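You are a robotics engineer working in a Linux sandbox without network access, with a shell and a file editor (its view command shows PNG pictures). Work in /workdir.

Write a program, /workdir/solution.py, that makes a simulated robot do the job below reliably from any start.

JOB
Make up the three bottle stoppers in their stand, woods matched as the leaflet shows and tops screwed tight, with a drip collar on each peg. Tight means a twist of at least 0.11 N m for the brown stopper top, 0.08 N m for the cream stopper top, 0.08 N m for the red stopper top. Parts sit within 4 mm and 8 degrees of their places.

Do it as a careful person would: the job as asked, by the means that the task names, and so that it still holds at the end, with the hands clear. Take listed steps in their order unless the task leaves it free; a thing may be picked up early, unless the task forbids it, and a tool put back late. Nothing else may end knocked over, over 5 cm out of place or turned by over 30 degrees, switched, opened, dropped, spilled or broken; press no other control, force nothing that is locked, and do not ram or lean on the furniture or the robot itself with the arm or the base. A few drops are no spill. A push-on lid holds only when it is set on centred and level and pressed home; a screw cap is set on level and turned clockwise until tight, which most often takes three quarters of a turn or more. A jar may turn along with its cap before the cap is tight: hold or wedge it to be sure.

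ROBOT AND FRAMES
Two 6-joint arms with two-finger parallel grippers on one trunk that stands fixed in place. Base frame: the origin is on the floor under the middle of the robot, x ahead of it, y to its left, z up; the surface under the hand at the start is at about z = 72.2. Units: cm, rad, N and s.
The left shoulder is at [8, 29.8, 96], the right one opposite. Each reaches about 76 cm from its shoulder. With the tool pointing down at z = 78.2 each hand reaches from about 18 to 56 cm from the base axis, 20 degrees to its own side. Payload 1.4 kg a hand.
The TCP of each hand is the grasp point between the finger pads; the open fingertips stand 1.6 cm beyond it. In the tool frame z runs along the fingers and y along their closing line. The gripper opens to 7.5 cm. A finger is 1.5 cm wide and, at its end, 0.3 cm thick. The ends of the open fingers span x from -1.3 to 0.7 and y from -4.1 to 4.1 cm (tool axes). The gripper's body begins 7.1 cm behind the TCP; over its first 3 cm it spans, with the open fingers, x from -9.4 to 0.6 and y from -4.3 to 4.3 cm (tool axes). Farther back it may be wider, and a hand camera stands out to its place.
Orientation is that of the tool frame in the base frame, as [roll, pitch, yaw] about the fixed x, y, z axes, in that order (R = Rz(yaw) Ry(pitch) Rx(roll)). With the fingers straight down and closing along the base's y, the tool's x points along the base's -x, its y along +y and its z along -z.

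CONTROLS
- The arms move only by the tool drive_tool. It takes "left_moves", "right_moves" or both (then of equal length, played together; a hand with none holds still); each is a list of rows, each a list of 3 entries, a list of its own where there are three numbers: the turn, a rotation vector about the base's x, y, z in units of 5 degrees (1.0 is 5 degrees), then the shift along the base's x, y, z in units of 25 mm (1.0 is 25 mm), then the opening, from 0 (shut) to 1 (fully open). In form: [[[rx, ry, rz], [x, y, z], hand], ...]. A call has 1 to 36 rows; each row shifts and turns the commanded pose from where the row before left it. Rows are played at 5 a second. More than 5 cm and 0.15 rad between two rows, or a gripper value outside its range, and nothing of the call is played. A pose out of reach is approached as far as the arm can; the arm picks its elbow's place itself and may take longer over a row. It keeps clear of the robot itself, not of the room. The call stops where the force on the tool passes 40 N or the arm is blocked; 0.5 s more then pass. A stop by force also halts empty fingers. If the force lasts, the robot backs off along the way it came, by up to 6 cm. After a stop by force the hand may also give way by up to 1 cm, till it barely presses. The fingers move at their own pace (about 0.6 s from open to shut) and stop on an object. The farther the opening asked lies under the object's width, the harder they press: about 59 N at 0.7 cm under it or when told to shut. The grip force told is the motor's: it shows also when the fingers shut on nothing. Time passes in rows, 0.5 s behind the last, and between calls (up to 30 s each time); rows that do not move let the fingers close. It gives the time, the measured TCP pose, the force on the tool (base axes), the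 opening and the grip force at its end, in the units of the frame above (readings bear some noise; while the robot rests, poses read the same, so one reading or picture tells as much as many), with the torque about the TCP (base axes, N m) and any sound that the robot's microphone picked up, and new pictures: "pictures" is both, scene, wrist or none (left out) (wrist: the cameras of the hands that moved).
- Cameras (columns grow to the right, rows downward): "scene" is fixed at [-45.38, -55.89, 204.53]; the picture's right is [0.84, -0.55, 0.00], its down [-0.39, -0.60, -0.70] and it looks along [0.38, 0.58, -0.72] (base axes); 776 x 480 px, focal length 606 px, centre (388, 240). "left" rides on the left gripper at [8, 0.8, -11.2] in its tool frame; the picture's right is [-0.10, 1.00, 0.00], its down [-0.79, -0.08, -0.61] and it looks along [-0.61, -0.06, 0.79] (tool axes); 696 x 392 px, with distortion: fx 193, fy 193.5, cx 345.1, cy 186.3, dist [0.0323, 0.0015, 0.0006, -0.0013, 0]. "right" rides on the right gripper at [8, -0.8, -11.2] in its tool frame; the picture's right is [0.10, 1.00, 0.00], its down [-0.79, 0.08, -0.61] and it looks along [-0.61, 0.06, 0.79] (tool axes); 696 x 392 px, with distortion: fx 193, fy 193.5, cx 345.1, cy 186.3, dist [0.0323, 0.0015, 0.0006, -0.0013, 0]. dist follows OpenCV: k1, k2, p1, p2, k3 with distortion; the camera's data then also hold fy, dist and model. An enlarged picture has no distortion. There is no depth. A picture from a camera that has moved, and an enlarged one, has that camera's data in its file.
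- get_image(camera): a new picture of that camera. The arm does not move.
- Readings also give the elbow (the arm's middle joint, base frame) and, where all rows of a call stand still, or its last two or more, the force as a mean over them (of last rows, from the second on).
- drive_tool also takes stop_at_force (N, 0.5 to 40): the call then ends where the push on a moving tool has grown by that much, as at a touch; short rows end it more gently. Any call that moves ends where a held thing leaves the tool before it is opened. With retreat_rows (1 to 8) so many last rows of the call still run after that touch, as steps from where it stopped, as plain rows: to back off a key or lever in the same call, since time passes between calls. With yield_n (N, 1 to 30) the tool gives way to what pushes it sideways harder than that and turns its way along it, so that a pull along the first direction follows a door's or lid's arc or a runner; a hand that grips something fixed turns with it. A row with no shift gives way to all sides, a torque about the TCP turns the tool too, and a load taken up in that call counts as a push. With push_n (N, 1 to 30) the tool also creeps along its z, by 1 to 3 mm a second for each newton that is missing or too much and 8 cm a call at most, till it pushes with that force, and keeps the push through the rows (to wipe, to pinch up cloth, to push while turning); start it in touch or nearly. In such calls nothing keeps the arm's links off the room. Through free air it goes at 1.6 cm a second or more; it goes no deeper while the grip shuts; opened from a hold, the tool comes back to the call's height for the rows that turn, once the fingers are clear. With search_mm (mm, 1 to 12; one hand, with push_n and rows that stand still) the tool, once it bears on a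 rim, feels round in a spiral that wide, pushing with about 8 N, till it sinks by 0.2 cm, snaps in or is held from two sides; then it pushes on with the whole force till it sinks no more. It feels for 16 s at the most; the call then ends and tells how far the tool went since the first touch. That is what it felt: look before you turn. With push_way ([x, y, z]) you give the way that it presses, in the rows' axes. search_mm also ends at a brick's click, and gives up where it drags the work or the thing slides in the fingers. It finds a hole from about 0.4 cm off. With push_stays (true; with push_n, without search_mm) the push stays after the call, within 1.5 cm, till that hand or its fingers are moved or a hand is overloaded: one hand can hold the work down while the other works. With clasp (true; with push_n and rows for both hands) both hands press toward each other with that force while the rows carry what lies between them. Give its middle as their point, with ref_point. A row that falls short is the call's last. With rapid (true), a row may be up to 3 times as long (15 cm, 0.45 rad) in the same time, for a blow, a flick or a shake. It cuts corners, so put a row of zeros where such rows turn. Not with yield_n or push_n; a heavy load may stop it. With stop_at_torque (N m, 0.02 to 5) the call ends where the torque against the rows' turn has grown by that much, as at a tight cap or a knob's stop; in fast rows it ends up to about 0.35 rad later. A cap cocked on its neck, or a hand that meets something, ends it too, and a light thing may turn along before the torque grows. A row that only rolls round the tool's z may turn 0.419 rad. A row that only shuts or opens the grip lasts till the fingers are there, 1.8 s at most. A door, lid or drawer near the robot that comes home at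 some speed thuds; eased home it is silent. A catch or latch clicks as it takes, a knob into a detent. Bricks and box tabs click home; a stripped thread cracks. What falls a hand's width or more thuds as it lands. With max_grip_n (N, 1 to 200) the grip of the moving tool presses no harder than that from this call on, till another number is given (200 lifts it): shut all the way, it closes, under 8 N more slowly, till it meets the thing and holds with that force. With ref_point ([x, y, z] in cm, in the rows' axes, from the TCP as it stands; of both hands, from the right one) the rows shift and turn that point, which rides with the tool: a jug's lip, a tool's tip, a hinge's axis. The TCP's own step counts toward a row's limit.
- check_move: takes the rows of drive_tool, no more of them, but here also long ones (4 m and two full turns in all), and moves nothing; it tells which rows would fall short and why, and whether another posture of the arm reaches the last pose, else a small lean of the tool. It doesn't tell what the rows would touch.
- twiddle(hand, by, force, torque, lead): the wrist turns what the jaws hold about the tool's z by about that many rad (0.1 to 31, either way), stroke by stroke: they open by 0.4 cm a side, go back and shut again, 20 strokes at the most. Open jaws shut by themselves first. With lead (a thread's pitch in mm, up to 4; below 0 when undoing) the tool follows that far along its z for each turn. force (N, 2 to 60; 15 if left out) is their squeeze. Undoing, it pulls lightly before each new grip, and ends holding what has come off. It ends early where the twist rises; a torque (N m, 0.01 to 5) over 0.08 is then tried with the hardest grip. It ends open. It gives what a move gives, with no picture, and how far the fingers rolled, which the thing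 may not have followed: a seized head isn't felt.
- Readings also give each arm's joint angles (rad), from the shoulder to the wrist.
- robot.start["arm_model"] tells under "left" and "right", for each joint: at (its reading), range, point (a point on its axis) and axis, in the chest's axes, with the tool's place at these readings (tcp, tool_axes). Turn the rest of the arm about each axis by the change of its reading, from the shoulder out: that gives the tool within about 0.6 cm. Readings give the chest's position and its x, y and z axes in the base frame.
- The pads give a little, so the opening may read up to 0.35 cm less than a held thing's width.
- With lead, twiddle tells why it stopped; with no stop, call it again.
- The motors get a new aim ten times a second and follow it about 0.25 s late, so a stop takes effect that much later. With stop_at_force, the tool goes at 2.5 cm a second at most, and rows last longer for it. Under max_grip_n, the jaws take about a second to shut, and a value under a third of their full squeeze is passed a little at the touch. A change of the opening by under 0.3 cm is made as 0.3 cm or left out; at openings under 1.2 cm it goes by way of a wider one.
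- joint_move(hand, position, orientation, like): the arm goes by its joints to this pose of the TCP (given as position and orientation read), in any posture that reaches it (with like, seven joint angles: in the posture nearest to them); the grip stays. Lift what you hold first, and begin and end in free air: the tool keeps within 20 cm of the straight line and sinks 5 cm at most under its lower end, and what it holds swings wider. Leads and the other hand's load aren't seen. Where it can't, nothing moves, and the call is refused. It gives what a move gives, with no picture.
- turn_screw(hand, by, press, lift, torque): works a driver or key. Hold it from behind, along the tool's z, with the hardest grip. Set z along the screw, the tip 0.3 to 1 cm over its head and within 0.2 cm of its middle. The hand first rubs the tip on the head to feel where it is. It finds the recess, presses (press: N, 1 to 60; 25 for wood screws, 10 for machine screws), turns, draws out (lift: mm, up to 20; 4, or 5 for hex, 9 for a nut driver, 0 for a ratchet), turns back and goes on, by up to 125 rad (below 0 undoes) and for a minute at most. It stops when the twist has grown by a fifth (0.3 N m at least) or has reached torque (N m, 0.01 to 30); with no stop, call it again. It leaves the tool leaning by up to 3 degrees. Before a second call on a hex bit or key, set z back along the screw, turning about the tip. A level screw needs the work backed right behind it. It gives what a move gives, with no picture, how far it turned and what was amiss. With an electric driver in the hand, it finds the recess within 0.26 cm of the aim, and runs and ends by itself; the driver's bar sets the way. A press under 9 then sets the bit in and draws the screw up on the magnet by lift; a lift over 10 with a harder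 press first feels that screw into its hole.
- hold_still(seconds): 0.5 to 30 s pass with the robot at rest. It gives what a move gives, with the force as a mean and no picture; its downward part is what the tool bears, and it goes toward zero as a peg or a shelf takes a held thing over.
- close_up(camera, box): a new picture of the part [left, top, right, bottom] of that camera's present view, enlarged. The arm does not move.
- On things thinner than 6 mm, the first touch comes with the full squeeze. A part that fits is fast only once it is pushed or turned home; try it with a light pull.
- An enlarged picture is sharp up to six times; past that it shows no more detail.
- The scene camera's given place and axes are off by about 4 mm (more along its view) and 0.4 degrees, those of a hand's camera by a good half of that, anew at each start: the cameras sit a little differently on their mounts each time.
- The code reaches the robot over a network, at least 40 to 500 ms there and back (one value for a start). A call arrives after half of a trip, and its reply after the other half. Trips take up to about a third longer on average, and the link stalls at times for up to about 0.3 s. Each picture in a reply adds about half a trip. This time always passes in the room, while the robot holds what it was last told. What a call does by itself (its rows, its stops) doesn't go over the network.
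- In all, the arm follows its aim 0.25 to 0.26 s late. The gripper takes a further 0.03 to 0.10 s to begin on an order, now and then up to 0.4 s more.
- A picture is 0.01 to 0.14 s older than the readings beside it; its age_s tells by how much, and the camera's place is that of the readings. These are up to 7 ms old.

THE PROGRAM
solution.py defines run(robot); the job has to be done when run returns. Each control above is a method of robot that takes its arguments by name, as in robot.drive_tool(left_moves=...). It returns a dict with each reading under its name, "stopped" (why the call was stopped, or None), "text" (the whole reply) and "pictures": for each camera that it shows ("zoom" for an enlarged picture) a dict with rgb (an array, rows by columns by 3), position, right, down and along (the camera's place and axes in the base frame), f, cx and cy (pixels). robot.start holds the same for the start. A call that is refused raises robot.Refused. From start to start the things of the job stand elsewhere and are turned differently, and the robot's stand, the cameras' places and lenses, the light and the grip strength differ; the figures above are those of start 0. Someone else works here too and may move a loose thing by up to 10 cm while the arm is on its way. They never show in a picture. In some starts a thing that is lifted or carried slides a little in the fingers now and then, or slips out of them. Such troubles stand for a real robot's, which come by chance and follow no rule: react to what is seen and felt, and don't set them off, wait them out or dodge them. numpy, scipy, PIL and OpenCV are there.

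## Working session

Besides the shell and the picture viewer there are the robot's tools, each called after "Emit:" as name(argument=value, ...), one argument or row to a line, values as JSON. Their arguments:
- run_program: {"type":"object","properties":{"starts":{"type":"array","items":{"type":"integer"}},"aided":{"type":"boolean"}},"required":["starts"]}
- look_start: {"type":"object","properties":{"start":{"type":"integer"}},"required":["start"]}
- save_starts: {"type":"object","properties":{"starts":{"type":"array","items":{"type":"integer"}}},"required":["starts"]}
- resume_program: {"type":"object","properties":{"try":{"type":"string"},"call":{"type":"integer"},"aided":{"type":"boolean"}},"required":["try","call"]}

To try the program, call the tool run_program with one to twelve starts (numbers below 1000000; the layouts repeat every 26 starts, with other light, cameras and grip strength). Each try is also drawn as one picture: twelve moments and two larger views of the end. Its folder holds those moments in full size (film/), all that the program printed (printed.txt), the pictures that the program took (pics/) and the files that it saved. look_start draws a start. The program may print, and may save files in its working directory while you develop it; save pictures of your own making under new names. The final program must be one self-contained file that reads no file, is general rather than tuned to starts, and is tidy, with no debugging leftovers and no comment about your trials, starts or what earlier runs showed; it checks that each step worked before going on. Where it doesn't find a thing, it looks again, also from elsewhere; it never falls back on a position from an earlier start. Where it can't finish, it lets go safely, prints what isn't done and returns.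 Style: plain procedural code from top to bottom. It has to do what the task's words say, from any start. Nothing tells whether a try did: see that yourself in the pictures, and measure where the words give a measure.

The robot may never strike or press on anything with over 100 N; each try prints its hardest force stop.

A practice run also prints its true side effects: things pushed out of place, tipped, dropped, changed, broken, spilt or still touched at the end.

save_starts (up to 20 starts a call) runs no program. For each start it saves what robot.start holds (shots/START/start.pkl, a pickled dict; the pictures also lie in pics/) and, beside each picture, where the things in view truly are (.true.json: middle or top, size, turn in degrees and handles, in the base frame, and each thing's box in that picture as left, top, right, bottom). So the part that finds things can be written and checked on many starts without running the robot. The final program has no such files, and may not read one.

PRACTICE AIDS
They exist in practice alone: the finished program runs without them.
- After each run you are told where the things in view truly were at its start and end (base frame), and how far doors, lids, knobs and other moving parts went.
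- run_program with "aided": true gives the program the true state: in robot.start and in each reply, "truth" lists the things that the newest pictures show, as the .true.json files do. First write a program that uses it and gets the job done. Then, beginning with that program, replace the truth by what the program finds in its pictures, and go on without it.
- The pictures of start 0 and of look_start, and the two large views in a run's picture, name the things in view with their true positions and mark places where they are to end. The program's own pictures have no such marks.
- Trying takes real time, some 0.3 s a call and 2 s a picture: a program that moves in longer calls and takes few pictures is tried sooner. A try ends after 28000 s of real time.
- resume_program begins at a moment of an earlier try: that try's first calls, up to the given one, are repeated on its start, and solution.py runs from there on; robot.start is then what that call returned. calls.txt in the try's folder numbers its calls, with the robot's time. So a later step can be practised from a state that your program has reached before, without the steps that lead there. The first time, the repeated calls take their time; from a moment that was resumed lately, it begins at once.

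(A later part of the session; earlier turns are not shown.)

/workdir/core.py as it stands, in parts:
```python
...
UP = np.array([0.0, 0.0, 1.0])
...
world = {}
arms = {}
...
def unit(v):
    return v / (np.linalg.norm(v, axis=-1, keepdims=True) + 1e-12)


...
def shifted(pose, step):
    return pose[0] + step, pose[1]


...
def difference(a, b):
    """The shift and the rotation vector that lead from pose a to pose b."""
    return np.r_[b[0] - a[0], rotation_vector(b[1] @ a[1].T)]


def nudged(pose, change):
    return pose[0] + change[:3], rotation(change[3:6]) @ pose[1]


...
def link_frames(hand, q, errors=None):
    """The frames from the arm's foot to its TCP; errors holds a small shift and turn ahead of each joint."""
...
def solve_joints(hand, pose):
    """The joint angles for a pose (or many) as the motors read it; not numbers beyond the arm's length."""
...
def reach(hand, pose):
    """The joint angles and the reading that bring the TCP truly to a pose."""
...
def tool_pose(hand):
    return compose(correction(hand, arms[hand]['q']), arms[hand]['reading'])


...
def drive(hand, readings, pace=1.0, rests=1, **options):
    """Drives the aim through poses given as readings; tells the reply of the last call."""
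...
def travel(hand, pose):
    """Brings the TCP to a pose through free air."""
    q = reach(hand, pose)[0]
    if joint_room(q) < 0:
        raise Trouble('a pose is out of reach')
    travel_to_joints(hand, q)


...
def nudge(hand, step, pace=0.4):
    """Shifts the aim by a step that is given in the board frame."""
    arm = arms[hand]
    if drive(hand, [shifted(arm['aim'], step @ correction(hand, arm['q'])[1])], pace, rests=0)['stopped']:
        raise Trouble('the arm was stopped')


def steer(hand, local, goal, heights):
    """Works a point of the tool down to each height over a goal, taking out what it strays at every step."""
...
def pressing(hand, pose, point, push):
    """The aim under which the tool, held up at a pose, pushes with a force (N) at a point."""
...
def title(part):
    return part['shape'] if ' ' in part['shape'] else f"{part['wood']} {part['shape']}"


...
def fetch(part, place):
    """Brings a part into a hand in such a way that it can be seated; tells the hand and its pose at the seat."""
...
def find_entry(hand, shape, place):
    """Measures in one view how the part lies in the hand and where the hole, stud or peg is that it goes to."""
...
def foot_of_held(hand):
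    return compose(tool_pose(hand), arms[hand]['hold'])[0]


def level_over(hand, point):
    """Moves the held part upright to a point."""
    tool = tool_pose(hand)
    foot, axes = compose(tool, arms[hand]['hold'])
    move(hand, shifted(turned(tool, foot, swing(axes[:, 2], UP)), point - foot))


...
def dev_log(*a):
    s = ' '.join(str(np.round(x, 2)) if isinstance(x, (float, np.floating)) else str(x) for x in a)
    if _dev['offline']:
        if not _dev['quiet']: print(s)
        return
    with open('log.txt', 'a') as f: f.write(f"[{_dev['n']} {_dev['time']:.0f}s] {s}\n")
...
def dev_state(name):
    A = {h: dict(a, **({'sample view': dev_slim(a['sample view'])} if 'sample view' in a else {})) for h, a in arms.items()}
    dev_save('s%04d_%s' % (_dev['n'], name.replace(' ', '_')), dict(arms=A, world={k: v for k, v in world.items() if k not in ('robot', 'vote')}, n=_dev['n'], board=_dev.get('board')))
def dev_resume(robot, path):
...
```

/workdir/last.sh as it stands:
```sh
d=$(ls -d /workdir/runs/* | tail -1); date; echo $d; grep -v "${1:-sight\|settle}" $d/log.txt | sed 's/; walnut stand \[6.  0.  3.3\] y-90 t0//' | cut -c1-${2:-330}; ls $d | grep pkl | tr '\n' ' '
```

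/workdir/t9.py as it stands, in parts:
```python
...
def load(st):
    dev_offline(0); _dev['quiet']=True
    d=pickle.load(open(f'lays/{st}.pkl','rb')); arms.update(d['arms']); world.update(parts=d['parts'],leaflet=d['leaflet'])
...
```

```bash
cd /workdir && sh last.sh 'sight' 230 | head -150
```

```text
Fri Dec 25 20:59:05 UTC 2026
/workdir/runs/021_start13
[17 24s] mount left [-0.11  0.2   0.  ] [-0.   -0.03  0.    0.03] [-0.05  0.22 -0.14]
[34 49s] mount right [ 0.06  0.33 -0.08] [-0.02  0.23  0.02 -0.24] [ 0.01  0.2  -0.15]
[34 49s] leaflet [26.58  4.28  0.21] 29.58 11
[59 75s] found cream cream top [ -9.66 -27.26   1.64] axis [-0.97  0.24 -0.  ] merit 0.42
[59 75s] found red collar [  9.64 -34.82   0.96] axis [-0.01 -0.    1.  ] merit 0.35
[59 75s] found red collar [-5.54 -5.63  0.9 ] axis [-0.01 -0.01  1.  ] merit 0.3
[59 75s] found brown brown top [ -9.93 -35.88   1.57] axis [0.52 0.83 0.23] merit 0.3
[59 75s] found red red top [ -5.51 -19.06   1.89] axis [-0.01 -0.01  1.  ] merit 0.19
[83 108s] found red ring [-2.08 27.86  0.82] axis [-0.01  0.    1.  ] merit 0.32
[83 108s] found brown ring [-11.14  24.57   0.92] axis [ 0. -0.  1.] merit 0.29
[83 108s] found cream ring [-0.93 35.11  1.05] axis [-0.01 -0.01  1.  ] merit 0.25
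[83 108s] found steel cone [15.   26.87  3.94] axis [0.01 0.   1.  ] merit 0.22
[83 108s] found steel cone [15.89 35.39  3.96] axis [0.02 0.01 1.  ] merit 0.22
[83 108s] found steel cone [-5.77 19.39  3.95] axis [ 0.01 -0.01  1.  ] merit 0.16
[83 108s] LOST []
[83 108s] PLAN steel cone left 0.33 h16 l25 opening 3.91 stations 0
[86 116s] confirm steel cone [np.float64(0.56)] 130 moved [-0.03  0.13 -0.03] err [0.07 0.1  0.02] tilt 0.7/0
[88 119s]   steer 0.9 [-0.15  0.13 -1.92] -> [-0.08  0.1  -0.12]
[89 120s]   steer 0.1 [-0.08  0.1  -0.92] -> [0.13 0.11 0.01]
[90 122s] gripped 2.4 of 2.41 waist [-0.18  0.09  1.05]
[93 123s] hold steel cone 0.54 134 slid [ 0.05  0.02 -0.08] [-0.35  1.42  0.16] err [ 0.12  0.08 -0.01] tilt 3.7/2 ray [ 0.67  0.14 -0.73]
[93 123s] seating 0.42 h-54 l27 detour 20.0
[96 127s] hold steel cone 0.5 134 slid [0.01 0.04 0.06] [ 0.23 -0.03 -0.12] err [ 0.11 -0.05 -0.  ] tilt 1.0/1 ray [ 0.37 -0.62 -0.69]
[96 127s]   stand 0.77 91 [ 0.06  0.01 -0.05 -0.1   0.1  -0.01]
[97 127s]   entry 0.69 56 [-0.01  0.03  0.1 ] nominal [0.05 0.05 0.06]
[100 129s] hold steel cone 0.5 134 slid [-0.02 -0.04 -0.03] [ 0.05  0.12 -0.03] err [ 0.05 -0.11  0.03] tilt 0.4/2 ray [ 0.38 -0.62 -0.68]
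[100 129s]   stand 0.76 89 [-0.   -0.07 -0.04 -0.06  0.07 -0.16]
[101 129s]   entry 0.71 56 [-0.    0.03  0.1 ] nominal [-0.01 -0.04  0.07]
[102 131s]   steer 0.55 [-0.17 -0.05 -0.46] -> [-0.09  0.1  -0.01]
[103 132s]   steer 0.3 [-0.09  0.1  -0.26] -> [-0.05 -0.06  0.15]
[104 132s]   steer 0.3 [-0.05 -0.06  0.15] -> [0.12 0.11 0.13]
[105 133s]   steer 0.3 [0.12 0.11 0.13] -> [ 0.09  0.08 -0.07]
[106 135s] peck 0 [-0.18 -0.09 -0.4 ] 
[107 136s]   lower [-0.07 -0.15  0.63]
[108 137s]   lower [-0.04 -0.13  0.08]
[112 140s] SEATED? steel cone right 0.56 76 [-0.08  0.01  0.09] 0.75 err [0.   0.   0.05] tilt 0.0/0
[112 140s] PLAN brown ring left 0.48 h-24 l30 opening 4.64 stations 0
[115 144s] confirm brown ring [np.float64(0.73)] 62 moved [-0.02  0.04 -0.12] err [ 0.04  0.01 -0.01] tilt 0.4/0
[117 147s]   steer 0.9 [ 0.09 -0.18 -1.66] -> [ 0.14 -0.15  0.  ]
[118 148s]   steer 0.1 [ 0.14 -0.15 -0.8 ] -> [ 0.08 -0.08  0.05]
[119 150s] gripped 3.08 of 3.14 waist [ 0.04 -0.    1.18]
[122 151s] hold brown ring 0.68 62 slid [-0.08  0.    0.1 ] [ 0.12  0.5  -0.07] err [ 0.14 -0.1   0.01] tilt 0.4/0 ray [ 0.76 -0.41 -0.51]
[122 151s] seating 0.26 h-24 l30 detour 20.0
[125 155s] hold brown ring 0.81 62 slid [-0.06  0.02  0.03] [-0.07  0.26  0.04] err [ 0.11 -0.07  0.01] tilt 1.1/1 ray [ 0.76 -0.4  -0.52]
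[125 155s]   stand 0.92 108 [ 0.03  0.02 -0.01  0.06 -0.    0.17]
[126 155s]   entry 0.52 64 [ 0.01 -0.02 -0.  ] nominal [ 0.05 -0.02 -0.02]
[129 157s] hold brown ring 0.81 62 slid [ 0.03  0.01 -0.05] [-0.09  0.11  0.05] err [ 0.14 -0.08  0.05] tilt 0.5/0 ray [ 0.76 -0.4  -0.5 ]
[129 157s]   stand 0.92 108 [ 0.01  0.05 -0.03  0.11  0.01  0.14]
[130 157s]   entry 0.49 53 [ 0.07 -0.07  0.06] nominal [ 0.09 -0.04  0.02]
[131 158s]   steer 0.55 [ 0.05 -0.07 -0.18] -> [ 0.02  0.03 -0.24]
[132 159s]   steer 0.3 [ 0.02  0.03 -0.49] -> [-0.2   0.02 -0.19]
[133 160s]   steer 0.3 [-0.2   0.02 -0.19] -> [-0.   -0.11  0.3 ]
[134 161s]   steer 0.3 [-0.   -0.11  0.3 ] -> [ 0.1  -0.1   0.23]
[135 162s] peck 0 [-0.02  0.01 -0.18] 
[137 164s]   steer 0.55 [-0.04 -0.05 -0.39] -> [-0.14  0.04 -0.38]
[138 165s]   steer 0.3 [-0.14  0.04 -0.63] -> [ 0.16 -0.02  0.12]
[139 166s]   steer 0.3 [ 0.16 -0.02  0.12] -> [-0.04  0.07 -0.1 ]
[140 167s]   steer 0.3 [-0.04  0.07 -0.1 ] -> [-0.02  0.09 -0.06]
[141 168s] peck 1 [-0.07 -0.07 -0.22] 
[143 170s]   steer 0.55 [ 0.22 -0.03 -0.27] -> [ 0.16 -0.   -0.32]
[144 171s]   steer 0.3 [ 0.16 -0.   -0.57] -> [-0.06  0.09 -0.4 ]
[145 172s]   steer 0.3 [-0.06  0.09 -0.4 ] -> [ 0.18 -0.03  0.29]
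[146 173s]   steer 0.3 [ 0.18 -0.03  0.29] -> [ 0.    0.06 -0.03]
[147 174s] peck 2 [ 0.37 -0.25 -0.03] 
[150 175s] hold brown ring 0.79 62 slid [-0.03 -0.15 -0.06] [ 0.24 -0.16 -0.14] err [ 0.18 -0.02  0.03] tilt 0.5/1 ray [ 0.77 -0.41 -0.49]
[150 175s]   stand 0.92 105 [ 0.02  0.09 -0.04  0.12  0.03  0.19]
[151 175s]   entry 0.52 57 [ 0.05 -0.07  0.05] nominal [ 0.09  0.   -0.  ]
[152 177s]   steer 0.55 [-0.2   0.23 -0.18] -> [0.1  0.09 0.39]
[153 178s]   steer 0.3 [0.1  0.09 0.14] -> [-0.    0.02 -0.07]
[154 179s] peck 3 [-0.01 -0.06 -0.2 ] 
[156 181s]   steer 0.55 [-0.23 -0.01 -0.13] -> [-0.18  0.01 -0.29]
[157 182s]   steer 0.3 [-0.18  0.01 -0.54] -> [ 0.02 -0.05  0.08]
[158 183s]   steer 0.3 [ 0.02 -0.05  0.08] -> [ 0.12 -0.01  0.04]
[159 184s]   steer 0.3 [ 0.12 -0.01  0.04] -> [-0.04 -0.04 -0.14]
[160 185s] peck 4 [-0.15 -0.17  0.05] 
[162 187s]   steer 0.55 [ 0.5  -0.01 -0.36] -> [-0.03  0.06 -0.6 ]
[163 188s]   steer 0.3 [-0.03  0.06 -0.85] -> [-0.14 -0.02 -0.17]
[164 189s]   steer 0.3 [-0.14 -0.02 -0.17] -> [-0.05 -0.01  0.07]
[165 190s]   steer 0.3 [-0.05 -0.01  0.07] -> [0.07 0.03 0.22]
[166 191s] peck 5 [ 0.54 -0.37  0.12] 
[169 192s] hold brown ring 0.79 62 slid [0.08 0.11 0.07] [-0.28  0.14  0.16] err [ 0.16 -0.06  0.03] tilt 0.4/0 ray [ 0.77 -0.4  -0.5 ]
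[169 192s]   stand 0.91 109 [ 0.01  0.02  0.    0.1  -0.07  0.16]
[170 192s]   entry 0.46 49 [ 0.06 -0.05  0.04] nominal [ 0.07 -0.05  0.03]
[171 194s]   steer 0.55 [ 0.07 -0.05  0.45] -> [-0.09  0.12 -0.21]
[172 194s]   steer 0.3 [-0.09  0.12 -0.46] -> [ 0.03 -0.11  0.05]
[173 195s]   steer 0.3 [ 0.03 -0.11  0.05] -> [-0.04  0.15 -0.26]
[174 196s]   steer 0.3 [-0.04  0.15 -0.26] -> [ 0.11 -0.11  0.31]
[175 197s] peck 6 [ 0.19  0.05 -0.06] 
[177 199s]   steer 0.55 [ 0.02 -0.5   0.02] -> [-0.2  -0.13 -0.69]
[178 200s]   steer 0.3 [-0.2  -0.13 -0.94] -> [-0.23  0.13 -0.55]
[179 201s]   steer 0.3 [-0.23  0.13 -0.55] -> [0.1  0.04 0.36]
[180 202s]   steer 0.3 [0.1  0.04 0.36] -> [ 0.17 -0.09  0.32]
[181 203s] peck 7 [-0.09 -0.2  -0.08] 
[183 205s]   steer 0.55 [0.14 0.16 0.02] -> [0.06 0.03 0.02]
[184 206s]   steer 0.3 [ 0.06  0.03 -0.23] -> [-0.01  0.07 -0.28]
[185 207s]   steer 0.3 [-0.01  0.07 -0.28] -> [-0.07  0.11 -0.15]
[186 208s]   steer 0.3 [-0.07  0.11 -0.15] -> [0.05 0.03 0.14]
[187 209s] peck 8 [ 0.03  0.06 -0.02] 
[190 210s] hold brown ring 0.81 62 slid [ 0.01 -0.03 -0.01] [-0.04 -0.05  0.02] err [ 0.23  0.09 -0.05] tilt 0.4/0 ray [ 0.77 -0.4  -0.5 ]
[190 210s]   stand 0.93 102 [ 0.06  0.13 -0.02  0.04  0.07  0.15]
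[191 210s]   entry 0.51 53 [ 0.07 -0.06  0.05] nominal [0.16 0.07 0.02]
[192 212s]   steer 0.55 [ 0.31 -0.32 -0.08] -> [-0.11  0.06 -0.87]
[193 213s]   steer 0.3 [-0.11  0.06 -1.12] -> [-0.12  0.05 -0.11]
[194 214s]   steer 0.3 [-0.12  0.05 -0.11] -> [ 0.16 -0.05  0.22]
[195 214s]   steer 0.3 [ 0.16 -0.05  0.22] -> [ 0.16 -0.03  0.12]
[196 216s] peck 9 [ 0.09 -0.34 -0.06] 
[198 218s]   steer 0.55 [-0.18 -0.05 -0.07] -> [-0.08  0.09 -0.18]
[199 218s]   steer 0.3 [-0.08  0.09 -0.43] -> [-0.03  0.05 -0.19]
[200 219s]   steer 0.3 [-0.03  0.05 -0.19] -> [ 0.1  -0.02  0.11]
[201 220s]   steer 0.3 [ 0.1  -0.02  0.11] -> [ 0.01 -0.13  0.1 ]
[202 222s] peck 10 [-0.14 -0.2  -0.15] 
[204 224s]   steer 0.55 [ 0.24  0.19 -0.38] -> [ 0.15  0.14 -0.38]
[205 224s]   steer 0.3 [ 0.15  0.14 -0.63] -> [-0.04  0.09 -0.36]
[206 225s]   steer 0.3 [-0.04  0.09 -0.36] -> [-0.1  -0.02 -0.05]
[207 226s]   steer 0.3 [-0.1  -0.02 -0.05] -> [-0.1  -0.01 -0.06]
[208 228s] peck 11 [ 0.48 -0.06 -0.08] 
[209 228s] TROUBLE the brown ring does not go on
s0083_survey.pkl s0112_cone.pkl 
```

```bash
cd /workdir && ls runs/*/ident.pkl; cat ident.py | head -30; python - <<'EOF'
import pickle,glob,numpy as np
np.set_printoptions(precision=1,suppress=True,linewidth=200)
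f=glob.glob('runs/*/ident.pkl')[0]
D=pickle.load(open(f,'rb')); q0=D[0][1]
for tag,qc,qr,qs,F,p,t in D:
    if tag in('tri','plain','dither1','dither2'): print(tag,(qc-q0)*1e3,'lead',(qc-qs)*1e3)
EOF
```

```text
runs/012_start2/ident.pkl
import sys,glob,pickle; sys.path.insert(0,'/workdir')
from core import *
D=pickle.load(open(sorted(glob.glob('/workdir/runs/*/ident.pkl'))[-1],'rb'))
def jac(q):
    p=link_frames('left',q)[-1]
    return np.array([difference(p,link_frames('left',q+1e-5*e)[-1])/1e-5 for e in np.eye(6)]).T
np.set_printoptions(precision=1)
X=[];Y=[]
for tag,qc,q,qi,F,p,t in D:
    J=jac(qi); J[:3]/=100; tau=J.T@F
    X.append(qi-qc);Y.append(tau)
    if tag!='off': print(tag,(qi-qc)*1000,'mm',10*(p-link_frames('left',qc)[-1][0]), F[:3] if 'push' in tag else '')
X=np.array(X);Y=np.array(Y)
np.set_printoptions(precision=2)
for j in range(6): print(j,np.polyfit(X[:,j],Y[:,j],1),np.corrcoef(X[:,j],Y[:,j])[0,1])
tri [0. 0. 0. 0. 0. 0.] lead [ 2.5  8.2 -4.5 -0.5  0.8 -3.6]
tri [ 3.  3.  3. 10. 10. 10.] lead [ 5.3  2.5 -5.3  6.4  1.6  1.5]
tri [ 6.  6.  6. 20. 20. 20.] lead [ 3.8  2.4 -2.2  2.7  2.4  2.9]
tri [ 9.  9.  9. 30. 30. 30.] lead [ 6.9  3.3 -7.6  6.4  5.4  7.1]
tri [12. 12. 12. 40. 40. 40.] lead [ 2.   2.7 -2.5  8.5  0.8  6.5]
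tri [10.  10.  10.  33.3 33.3 33.3] lead [ 0.3 -0.3  2.1 -4.5 -3.1  0.9]
tri [ 8.   8.   8.  26.7 26.7 26.7] lead [ 0.2 -0.8 -0.3 -0.3 -1.1 -1. ]
tri [ 6.  6.  6. 20. 20. 20.] lead [ 2.5 -3.3  3.6 -6.5  3.3 -0.4]
tri [ 4.   4.   4.  13.3 13.3 13.3] lead [-0.5 -3.6  0.6 -0.8 -3.4  1.2]
tri [2.  2.  2.  6.7 6.7 6.7] lead [-1.6 -6.   5.8 -7.4  0.4  0.5]
tri [0. 0. 0. 0. 0. 0.] lead [ 0.8 -7.8  1.3  2.7  1.1 -1.1]
tri [-2.  -2.  -2.  -6.7 -6.7 -6.7] lead [-1.7 -3.3 -5.1  4.9 -6.4 -0.5]
tri [ -4.   -4.   -4.  -13.3 -13.3 -13.3] lead [ 0.1 -7.1 -1.5 -4.  -1.6 -2.3]
tri [ -6.  -6.  -6. -20. -20. -20.] lead [-3.4 -4.6 -2.6 -4.8 -0.7 -5.8]
tri [ -8.   -8.   -8.  -26.7 -26.7 -26.7] lead [-4.4 -3.4 -1.3  3.1 -4.1 -3.9]
tri [-10.  -10.  -10.  -33.3 -33.3 -33.3] lead [-1.2 -7.   5.7 -6.7 -0.7 -2.3]
tri [-12. -12. -12. -40. -40. -40.] lead [-0.7 -5.9  4.2 -6.9  2.  -3. ]
tri [-10.  -10.  -10.  -33.3 -33.3 -33.3] lead [-0.5 -2.3  0.4  3.8  2.4 -1.7]
tri [ -8.   -8.   -8.  -26.7 -26.7 -26.7] lead [-1.2 -1.5  1.9  0.  -1.2  2.7]
tri [ -6.  -6.  -6. -20. -20. -20.] lead [0.9 1.1 0.2 3.7 4.2 2.1]
tri [ -4.   -4.   -4.  -13.3 -13.3 -13.3] lead [-2.   1.9  1.4  4.1 -1.5 -1.8]
tri [-2.  -2.  -2.  -6.7 -6.7 -6.7] lead [ 0.1  1.9  2.9 -1.  -1.7 -0.4]
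tri [0. 0. 0. 0. 0. 0.] lead [ 1.4 -0.6  3.4  0.3 -0.9  1.3]
tri [2.  2.  2.  6.7 6.7 6.7] lead [ 5.1  2.  -2.3  8.9  3.4  0.9]
tri [ 4.   4.   4.  13.3 13.3 13.3] lead [ 2.6 -1.5  2.9 -0.7  1.4  1.5]
tri [ 6.  6.  6. 20. 20. 20.] lead [3.6 0.4 2.  4.7 3.9 8.7]
tri [ 8.   8.   8.  26.7 26.7 26.7] lead [ 0.8 -1.9  4.8 -0.3 -0.1 -0.3]
tri [10.  10.  10.  33.3 33.3 33.3] lead [ 3.9 -0.2  1.8  3.6  6.1  1. ]
tri [12. 12. 12. 40. 40. 40.] lead [ 3.1  2.9 -2.9  4.7  1.6  2.1]
plain [0. 0. 0. 0. 0. 0.] lead [ 7.4 -5.8 -2.  -3.7  6.4  7.3]
plain [0. 0. 0. 0. 0. 0.] lead [ 1.1 -4.   1.4  2.8 -0.1  5. ]
plain [0. 0. 0. 0. 0. 0.] lead [ 2.7 -4.8  7.7 -0.7  0.7 -1. ]
plain [0. 0. 0. 0. 0. 0.] lead [ 0.4  0.4 -1.   1.5 -4.3 -5.4]
plain [0. 0. 0. 0. 0. 0.] lead [-0.9 -1.6  8.3 -5.1  7.1  0.9]
dither1 [0. 0. 0. 0. 0. 0.] lead [ 0.9 -0.   0.8 -2.7  0.2  2.3]
dither1 [0. 0. 0. 0. 0. 0.] lead [-0.7 -0.9  0.9 -3.9 -0.7 -2.4]
dither1 [0. 0. 0. 0. 0. 0.] lead [-0.2 -2.5  1.  -3.3  0.7  1.3]
dither1 [0. 0. 0. 0. 0. 0.] lead [ 5.6  1.2 -1.  -1.9  3.9  4.5]
dither1 [0. 0. 0. 0. 0. 0.] lead [-1.1  0.5 -3.8  3.6  2.7  1.6]
dither2 [0. 0. 0. 0. 0. 0.] lead [ 2.5 -0.1 -0.3 -1.3  1.9  0.3]
dither2 [0. 0. 0. 0. 0. 0.] lead [-1.7  2.9  0.5 -2.4 -2.5  0.3]
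dither2 [0. 0. 0. 0. 0. 0.] lead [-3.3  0.1 -4.1 -1.1 -3.5 -0.4]
dither2 [0. 0. 0. 0. 0. 0.] lead [-0.8 -4.   7.  -3.5  6.3  0.9]
dither2 [0. 0. 0. 0. 0. 0.] lead [-5.4 -3.5 -0.2  1.7 -2.7 -0.4]
```

```bash
cd /workdir && cat > exp10.py <<'EOF'
def wrist_fix(hand, local, goal, within=0.05, tries=3):
    arm = arms[hand]
    for k in range(tries):
        tool = tool_pose(hand); miss = (goal - tool[0] - tool[1] @ local)[:2]
        if np.linalg.norm(miss) < within: break
        fr = link_frames(hand, arm['q'] + np.vstack([np.zeros(6), 1e-4*np.eye(6)]), arm['errors'])[-1]
        P = fr[0] + fr[1] @ local; J = (P[1:] - P[0]).T[:2]/1e-4
        dq = np.zeros(6); dq[3:5] = np.linalg.solve(J[:, 3:5], miss)
        drive(hand, [link_frames(hand, solve_joints(hand, arm['aim']) + 0.9*dq)[-1]], 0.4, rests=0)
    return k
def run(robot):
    dev_resume(robot, '/workdir/runs/021_start13/s0112_cone.pkl')
    part = [p for p in world['parts'] if title(p) == 'brown ring'][0]
    hand, tool = fetch(part, 'right'); arm = arms[hand]
    travel(hand, shifted(tool, 4.7*UP)); entry = find_entry(hand, 'ring', 'right'); level_over(hand, entry + UP); entry = find_entry(hand, 'ring', 'right')
    dev_state('over')
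    rng = np.random.default_rng(0)
    off = lambda: foot_of_held(hand) - entry
    for trial in range(27):
        mode = 'ABC'[trial % 3]
        nudge(hand, entry + np.r_[rng.uniform(-.3, .3, 2), 1.7] - foot_of_held(hand))
        steer(hand, arm['hold'][0], entry, (1.0, 0.5))
        s = f'{off()}'
        if mode != 'A': k = wrist_fix(hand, arm['hold'][0], entry); s += f' fix{k} {off()}'
        if mode == 'C':
            lead = arm['aim'][0] - arm['reading'][0]
            T = shifted(tool_pose(hand), -(off()[2] + 0.2)*UP)
            p = pressing(hand, T, entry, -2.5*UP); base = reach(hand, T)[1]
            a0 = arm['aim']; drive(hand, [shifted(a0, -(off()[2] + 0.2)*UP), nudged(shifted(a0, -(off()[2] + 0.2)*UP), difference(base, p))], 0.15, rests=0)
        else: nudge(hand, -(off()[2] + 1.2)*UP, 0.15)
        s += f' pressed {off()}'
        n = 0
        while off()[2] > -0.35 and n < 6:
            m = -off()*(1, 1, 0); nudge(hand, unit(m)*min(0.35, max(0.15, 1.5*np.linalg.norm(m))), 0.2); n += 1; s += f' {off()}'
        dev_log('TRIAL', mode, 'OK' if off()[2] < -0.35 else 'FAIL', n, s)
        nudge(hand, (1.0 - off()[2] + 1.0)*UP)
        if trial % 9 == 8: entry = find_entry(hand, 'ring', 'right')
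EOF
python build.py exp10.py
```

```text
(no output)
```

Emit:
resume_program(
  try="021_start13",
  call=112,
  aided=true,
)

```text
start 13: the program crashed; ended at 243 s after 105 calls; force stops 0; side effects: sp band2 is still touched; picture: runs/022_start13/film.png
truly, at the start (base frame, cm): steel stopper cone middle [41.6, 23.4, 77.3], turned -37.0 degrees; cream spacer ring middle [46.5, 39.2, 74.2], turned -34.0 degrees; steel stopper cone middle [63.3, 39.4, 77.3], turned 112.0 degrees; red spacer ring middle [45.3, 31.9, 74.2], turned -161.0 degrees; steel stopper cone middle [62.4, 30.9, 77.3], turned 127.0 degrees; brown spacer ring middle [36.3, 28.6, 74.2], turned 106.0 degrees; wide drip collar middle [41.9, -1.7, 74.4], turned -120.0 degrees; wide drip collar middle [57.0, -30.9, 74.4], turned -156.0 degrees; brown stopper top middle [37.5, -31.9, 75.1], turned -164.0 degrees; cream stopper top middle [37.8, -23.3, 75.1], turned 76.0 degrees; red stopper top middle [42.0, -15.1, 75.2], turned -74.0 degrees
truly, at the end (base frame, cm): steel stopper cone middle [41.6, 23.4, 77.3], turned -38.0 degrees; cream spacer ring middle [46.5, 39.2, 74.2], turned -34.0 degrees; red spacer ring middle [45.3, 31.9, 74.2], turned -161.0 degrees; steel stopper cone middle [53.4, -1.8, 77.7], turned 54.0 degrees; brown spacer ring middle [53.5, -1.8, 83.7], turned 106.0 degrees; wide drip collar middle [41.9, -1.7, 74.4], turned -121.0 degrees; wide drip collar middle [57.0, -30.9, 74.4], turned -156.0 degrees; brown stopper top middle [37.5, -31.9, 75.1], turned -163.0 degrees; cream stopper top middle [37.8, -23.3, 75.1], turned 76.0 degrees; red stopper top middle [42.0, -15.1, 75.2], turned -74.0 degrees; walnut stopper stand middle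 [53.4, 4.0, 76.7], turned -90.0 degrees; stopper parts board middle [47.5, 4.0, 74.8], turned -90.0 degrees; stopper set leaflet middle [83.3, 10.1, 85.5], turned -78.0 degrees
Traceback (most recent call last):
  File "solution.py", line 1828, in run
    if mode != 'A': k = wrist_fix(hand, arm['hold'][0], entry); s += f' fix{k} {off()}'
                        ~~~~~~~~~^^^^^^^^^^^^^^^^^^^^^^^^^^^^^
  File "solution.py", line 1813, in wrist_fix
    drive(hand, [link_frames(hand, solve_joints(hand, arm['aim']) + 0.9*dq)[-1]], 0.4, rests=0)
    ~~~~~^^^^^^^^^^^^^^^^^^^^^^^^^^^^^^^^^^^^^^^^^^^^^^^^^^^^^^^^^^^^^^^^^^^^^^^^^^^^^^^^^^^^^^
  File "solution.py", line 347, in drive
    for mark in np.linspace(0, marks[-1], math.ceil(marks[-1]) + 1)[1:]:
                                          ~~~~~~~~~^^^^^^^^^^^
ValueError: cannot convert float NaN to integer
```

```bash
cd /workdir && sh last.sh 'sight\|steer' 290 | sed 's/\[ /[/g; s/  */ /g' | head -70
```

```text
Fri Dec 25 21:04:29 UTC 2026
/workdir/runs/022_start13
[112 0s] PLAN brown ring left 0.48 h-24 l30 opening 4.64 stations 0
[115 144s] confirm brown ring [np.float64(0.76)] 62 moved [-0.02 0.03 -0.12] err [0.04 -0.01 0. ] tilt 0.3/0
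[119 150s] gripped 3.08 of 3.14 waist [-0. 0.01 1.22]
[122 151s] hold brown ring 0.73 62 slid [-0.06 -0.01 0.09] [0.14 0.55 -0.08] err [0.12 -0.07 0.06] tilt 0.4/0 ray [0.76 -0.41 -0.51]
[122 151s] seating 0.26 h-24 l30 detour 20.0
[125 155s] hold brown ring 0.84 62 slid [-0.07 0.11 -0.01] [0.09 0.19 -0.05] err [0.18 -0.07 -0.02] tilt 0.9/1 ray [0.76 -0.4 -0.51]
[125 155s] stand 0.92 108 [0.02 0.03 -0.02 0.1 0.02 0.19]
[126 155s] entry 0.52 64 [0.05 -0.05 0.05] nominal [0.09 -0.04 0.02]
[129 157s] hold brown ring 0.8 62 slid [0.05 -0.08 0. ] [-0.03 -0.01 0.02] err [0.11 0.03 0.02] tilt 0.1/0 ray [0.76 -0.4 -0.5 ]
[129 157s] stand 0.92 108 [0.01 0.05 -0.04 0.1 0.01 0.15]
[130 157s] entry 0.53 61 [0.03 -0.05 0.04] nominal [0.06 -0.02 -0.01]
[136 164s] TRIAL A OK 2 [-0.07 0.03 0.7 ] pressed [0.16 -0.27 -0.05] [0.1 -0.17 -0.08] [-0.18 0.27 -0.94]
[144 172s] TRIAL B OK 0 [-0.26 0.1 0.24] fix2 [-0.03 -0.02 0.15] pressed [-0. -0.11 -0.76]
[158 185s] TRIAL C FAIL 6 [0.03 -0.17 0.49] fix2 [0.04 -0.1 0.52] pressed [0.15 0.01 -0.09] [0.07 -0.14 -0.04] [0.12 -0.06 -0.06] [0.08 -0.1 -0.06] [0.05 -0.05 -0.02] [0.02 -0.09 0.01] [0.1 0.11 0.01]
[164 192s] TRIAL A OK 1 [-0.02 -0.1 0.72] pressed [0.28 -0.39 -0. ] [-0.14 0. -0.58]
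[176 203s] TRIAL B OK 4 [-0.23 0.04 0.22] fix2 [0.04 0.2 0.16] pressed [0.44 -0.21 -0.04] [0.44 -0.24 0.05] [0.4 -0.24 -0. ] [-0.11 0.16 -0.22] [-0.46 0.29 -0.76]
[184 211s] TRIAL C OK 0 [0.14 -0.11 0.9 ] fix2 [0.03 -0.11 0.97] pressed [-0.44 0.1 -0.94]
[189 217s] TRIAL A OK 0 [0.03 -0.12 0.71] pressed [0.09 0.03 -0.69]
[197 225s] TRIAL B OK 0 [0.15 -0.01 1.15] fix2 [-0.13 -0.11 1.11] pressed [-0.06 -0.11 -0.93]
[205 233s] TRIAL C OK 0 [0.28 -0.24 1.6 ] fix2 [0.1 -0.01 1.29] pressed [-0.23 0.01 -1.25]
[208 234s] hold brown ring 0.8 62 slid [-0.04 -0.04 -0.01] [0.07 0.01 -0.04] err [0.14 0.02 -0.06] tilt 8.0/8 ray [0.7 -0.35 -0.61]
[208 234s] stand 0.89 109 [-0.03 0.04 -0.06 0.05 0.01 -0.07]
[209 234s] entry 0.12 60 [0.05 -0.05 0.05] nominal [0.02 -0.03 -0.01]
[213 240s] TRIAL A OK 0 [-0.33 0.14 0.3 ] pressed [-0.08 -0.1 -0.88]
s0130_over.pkl 
```

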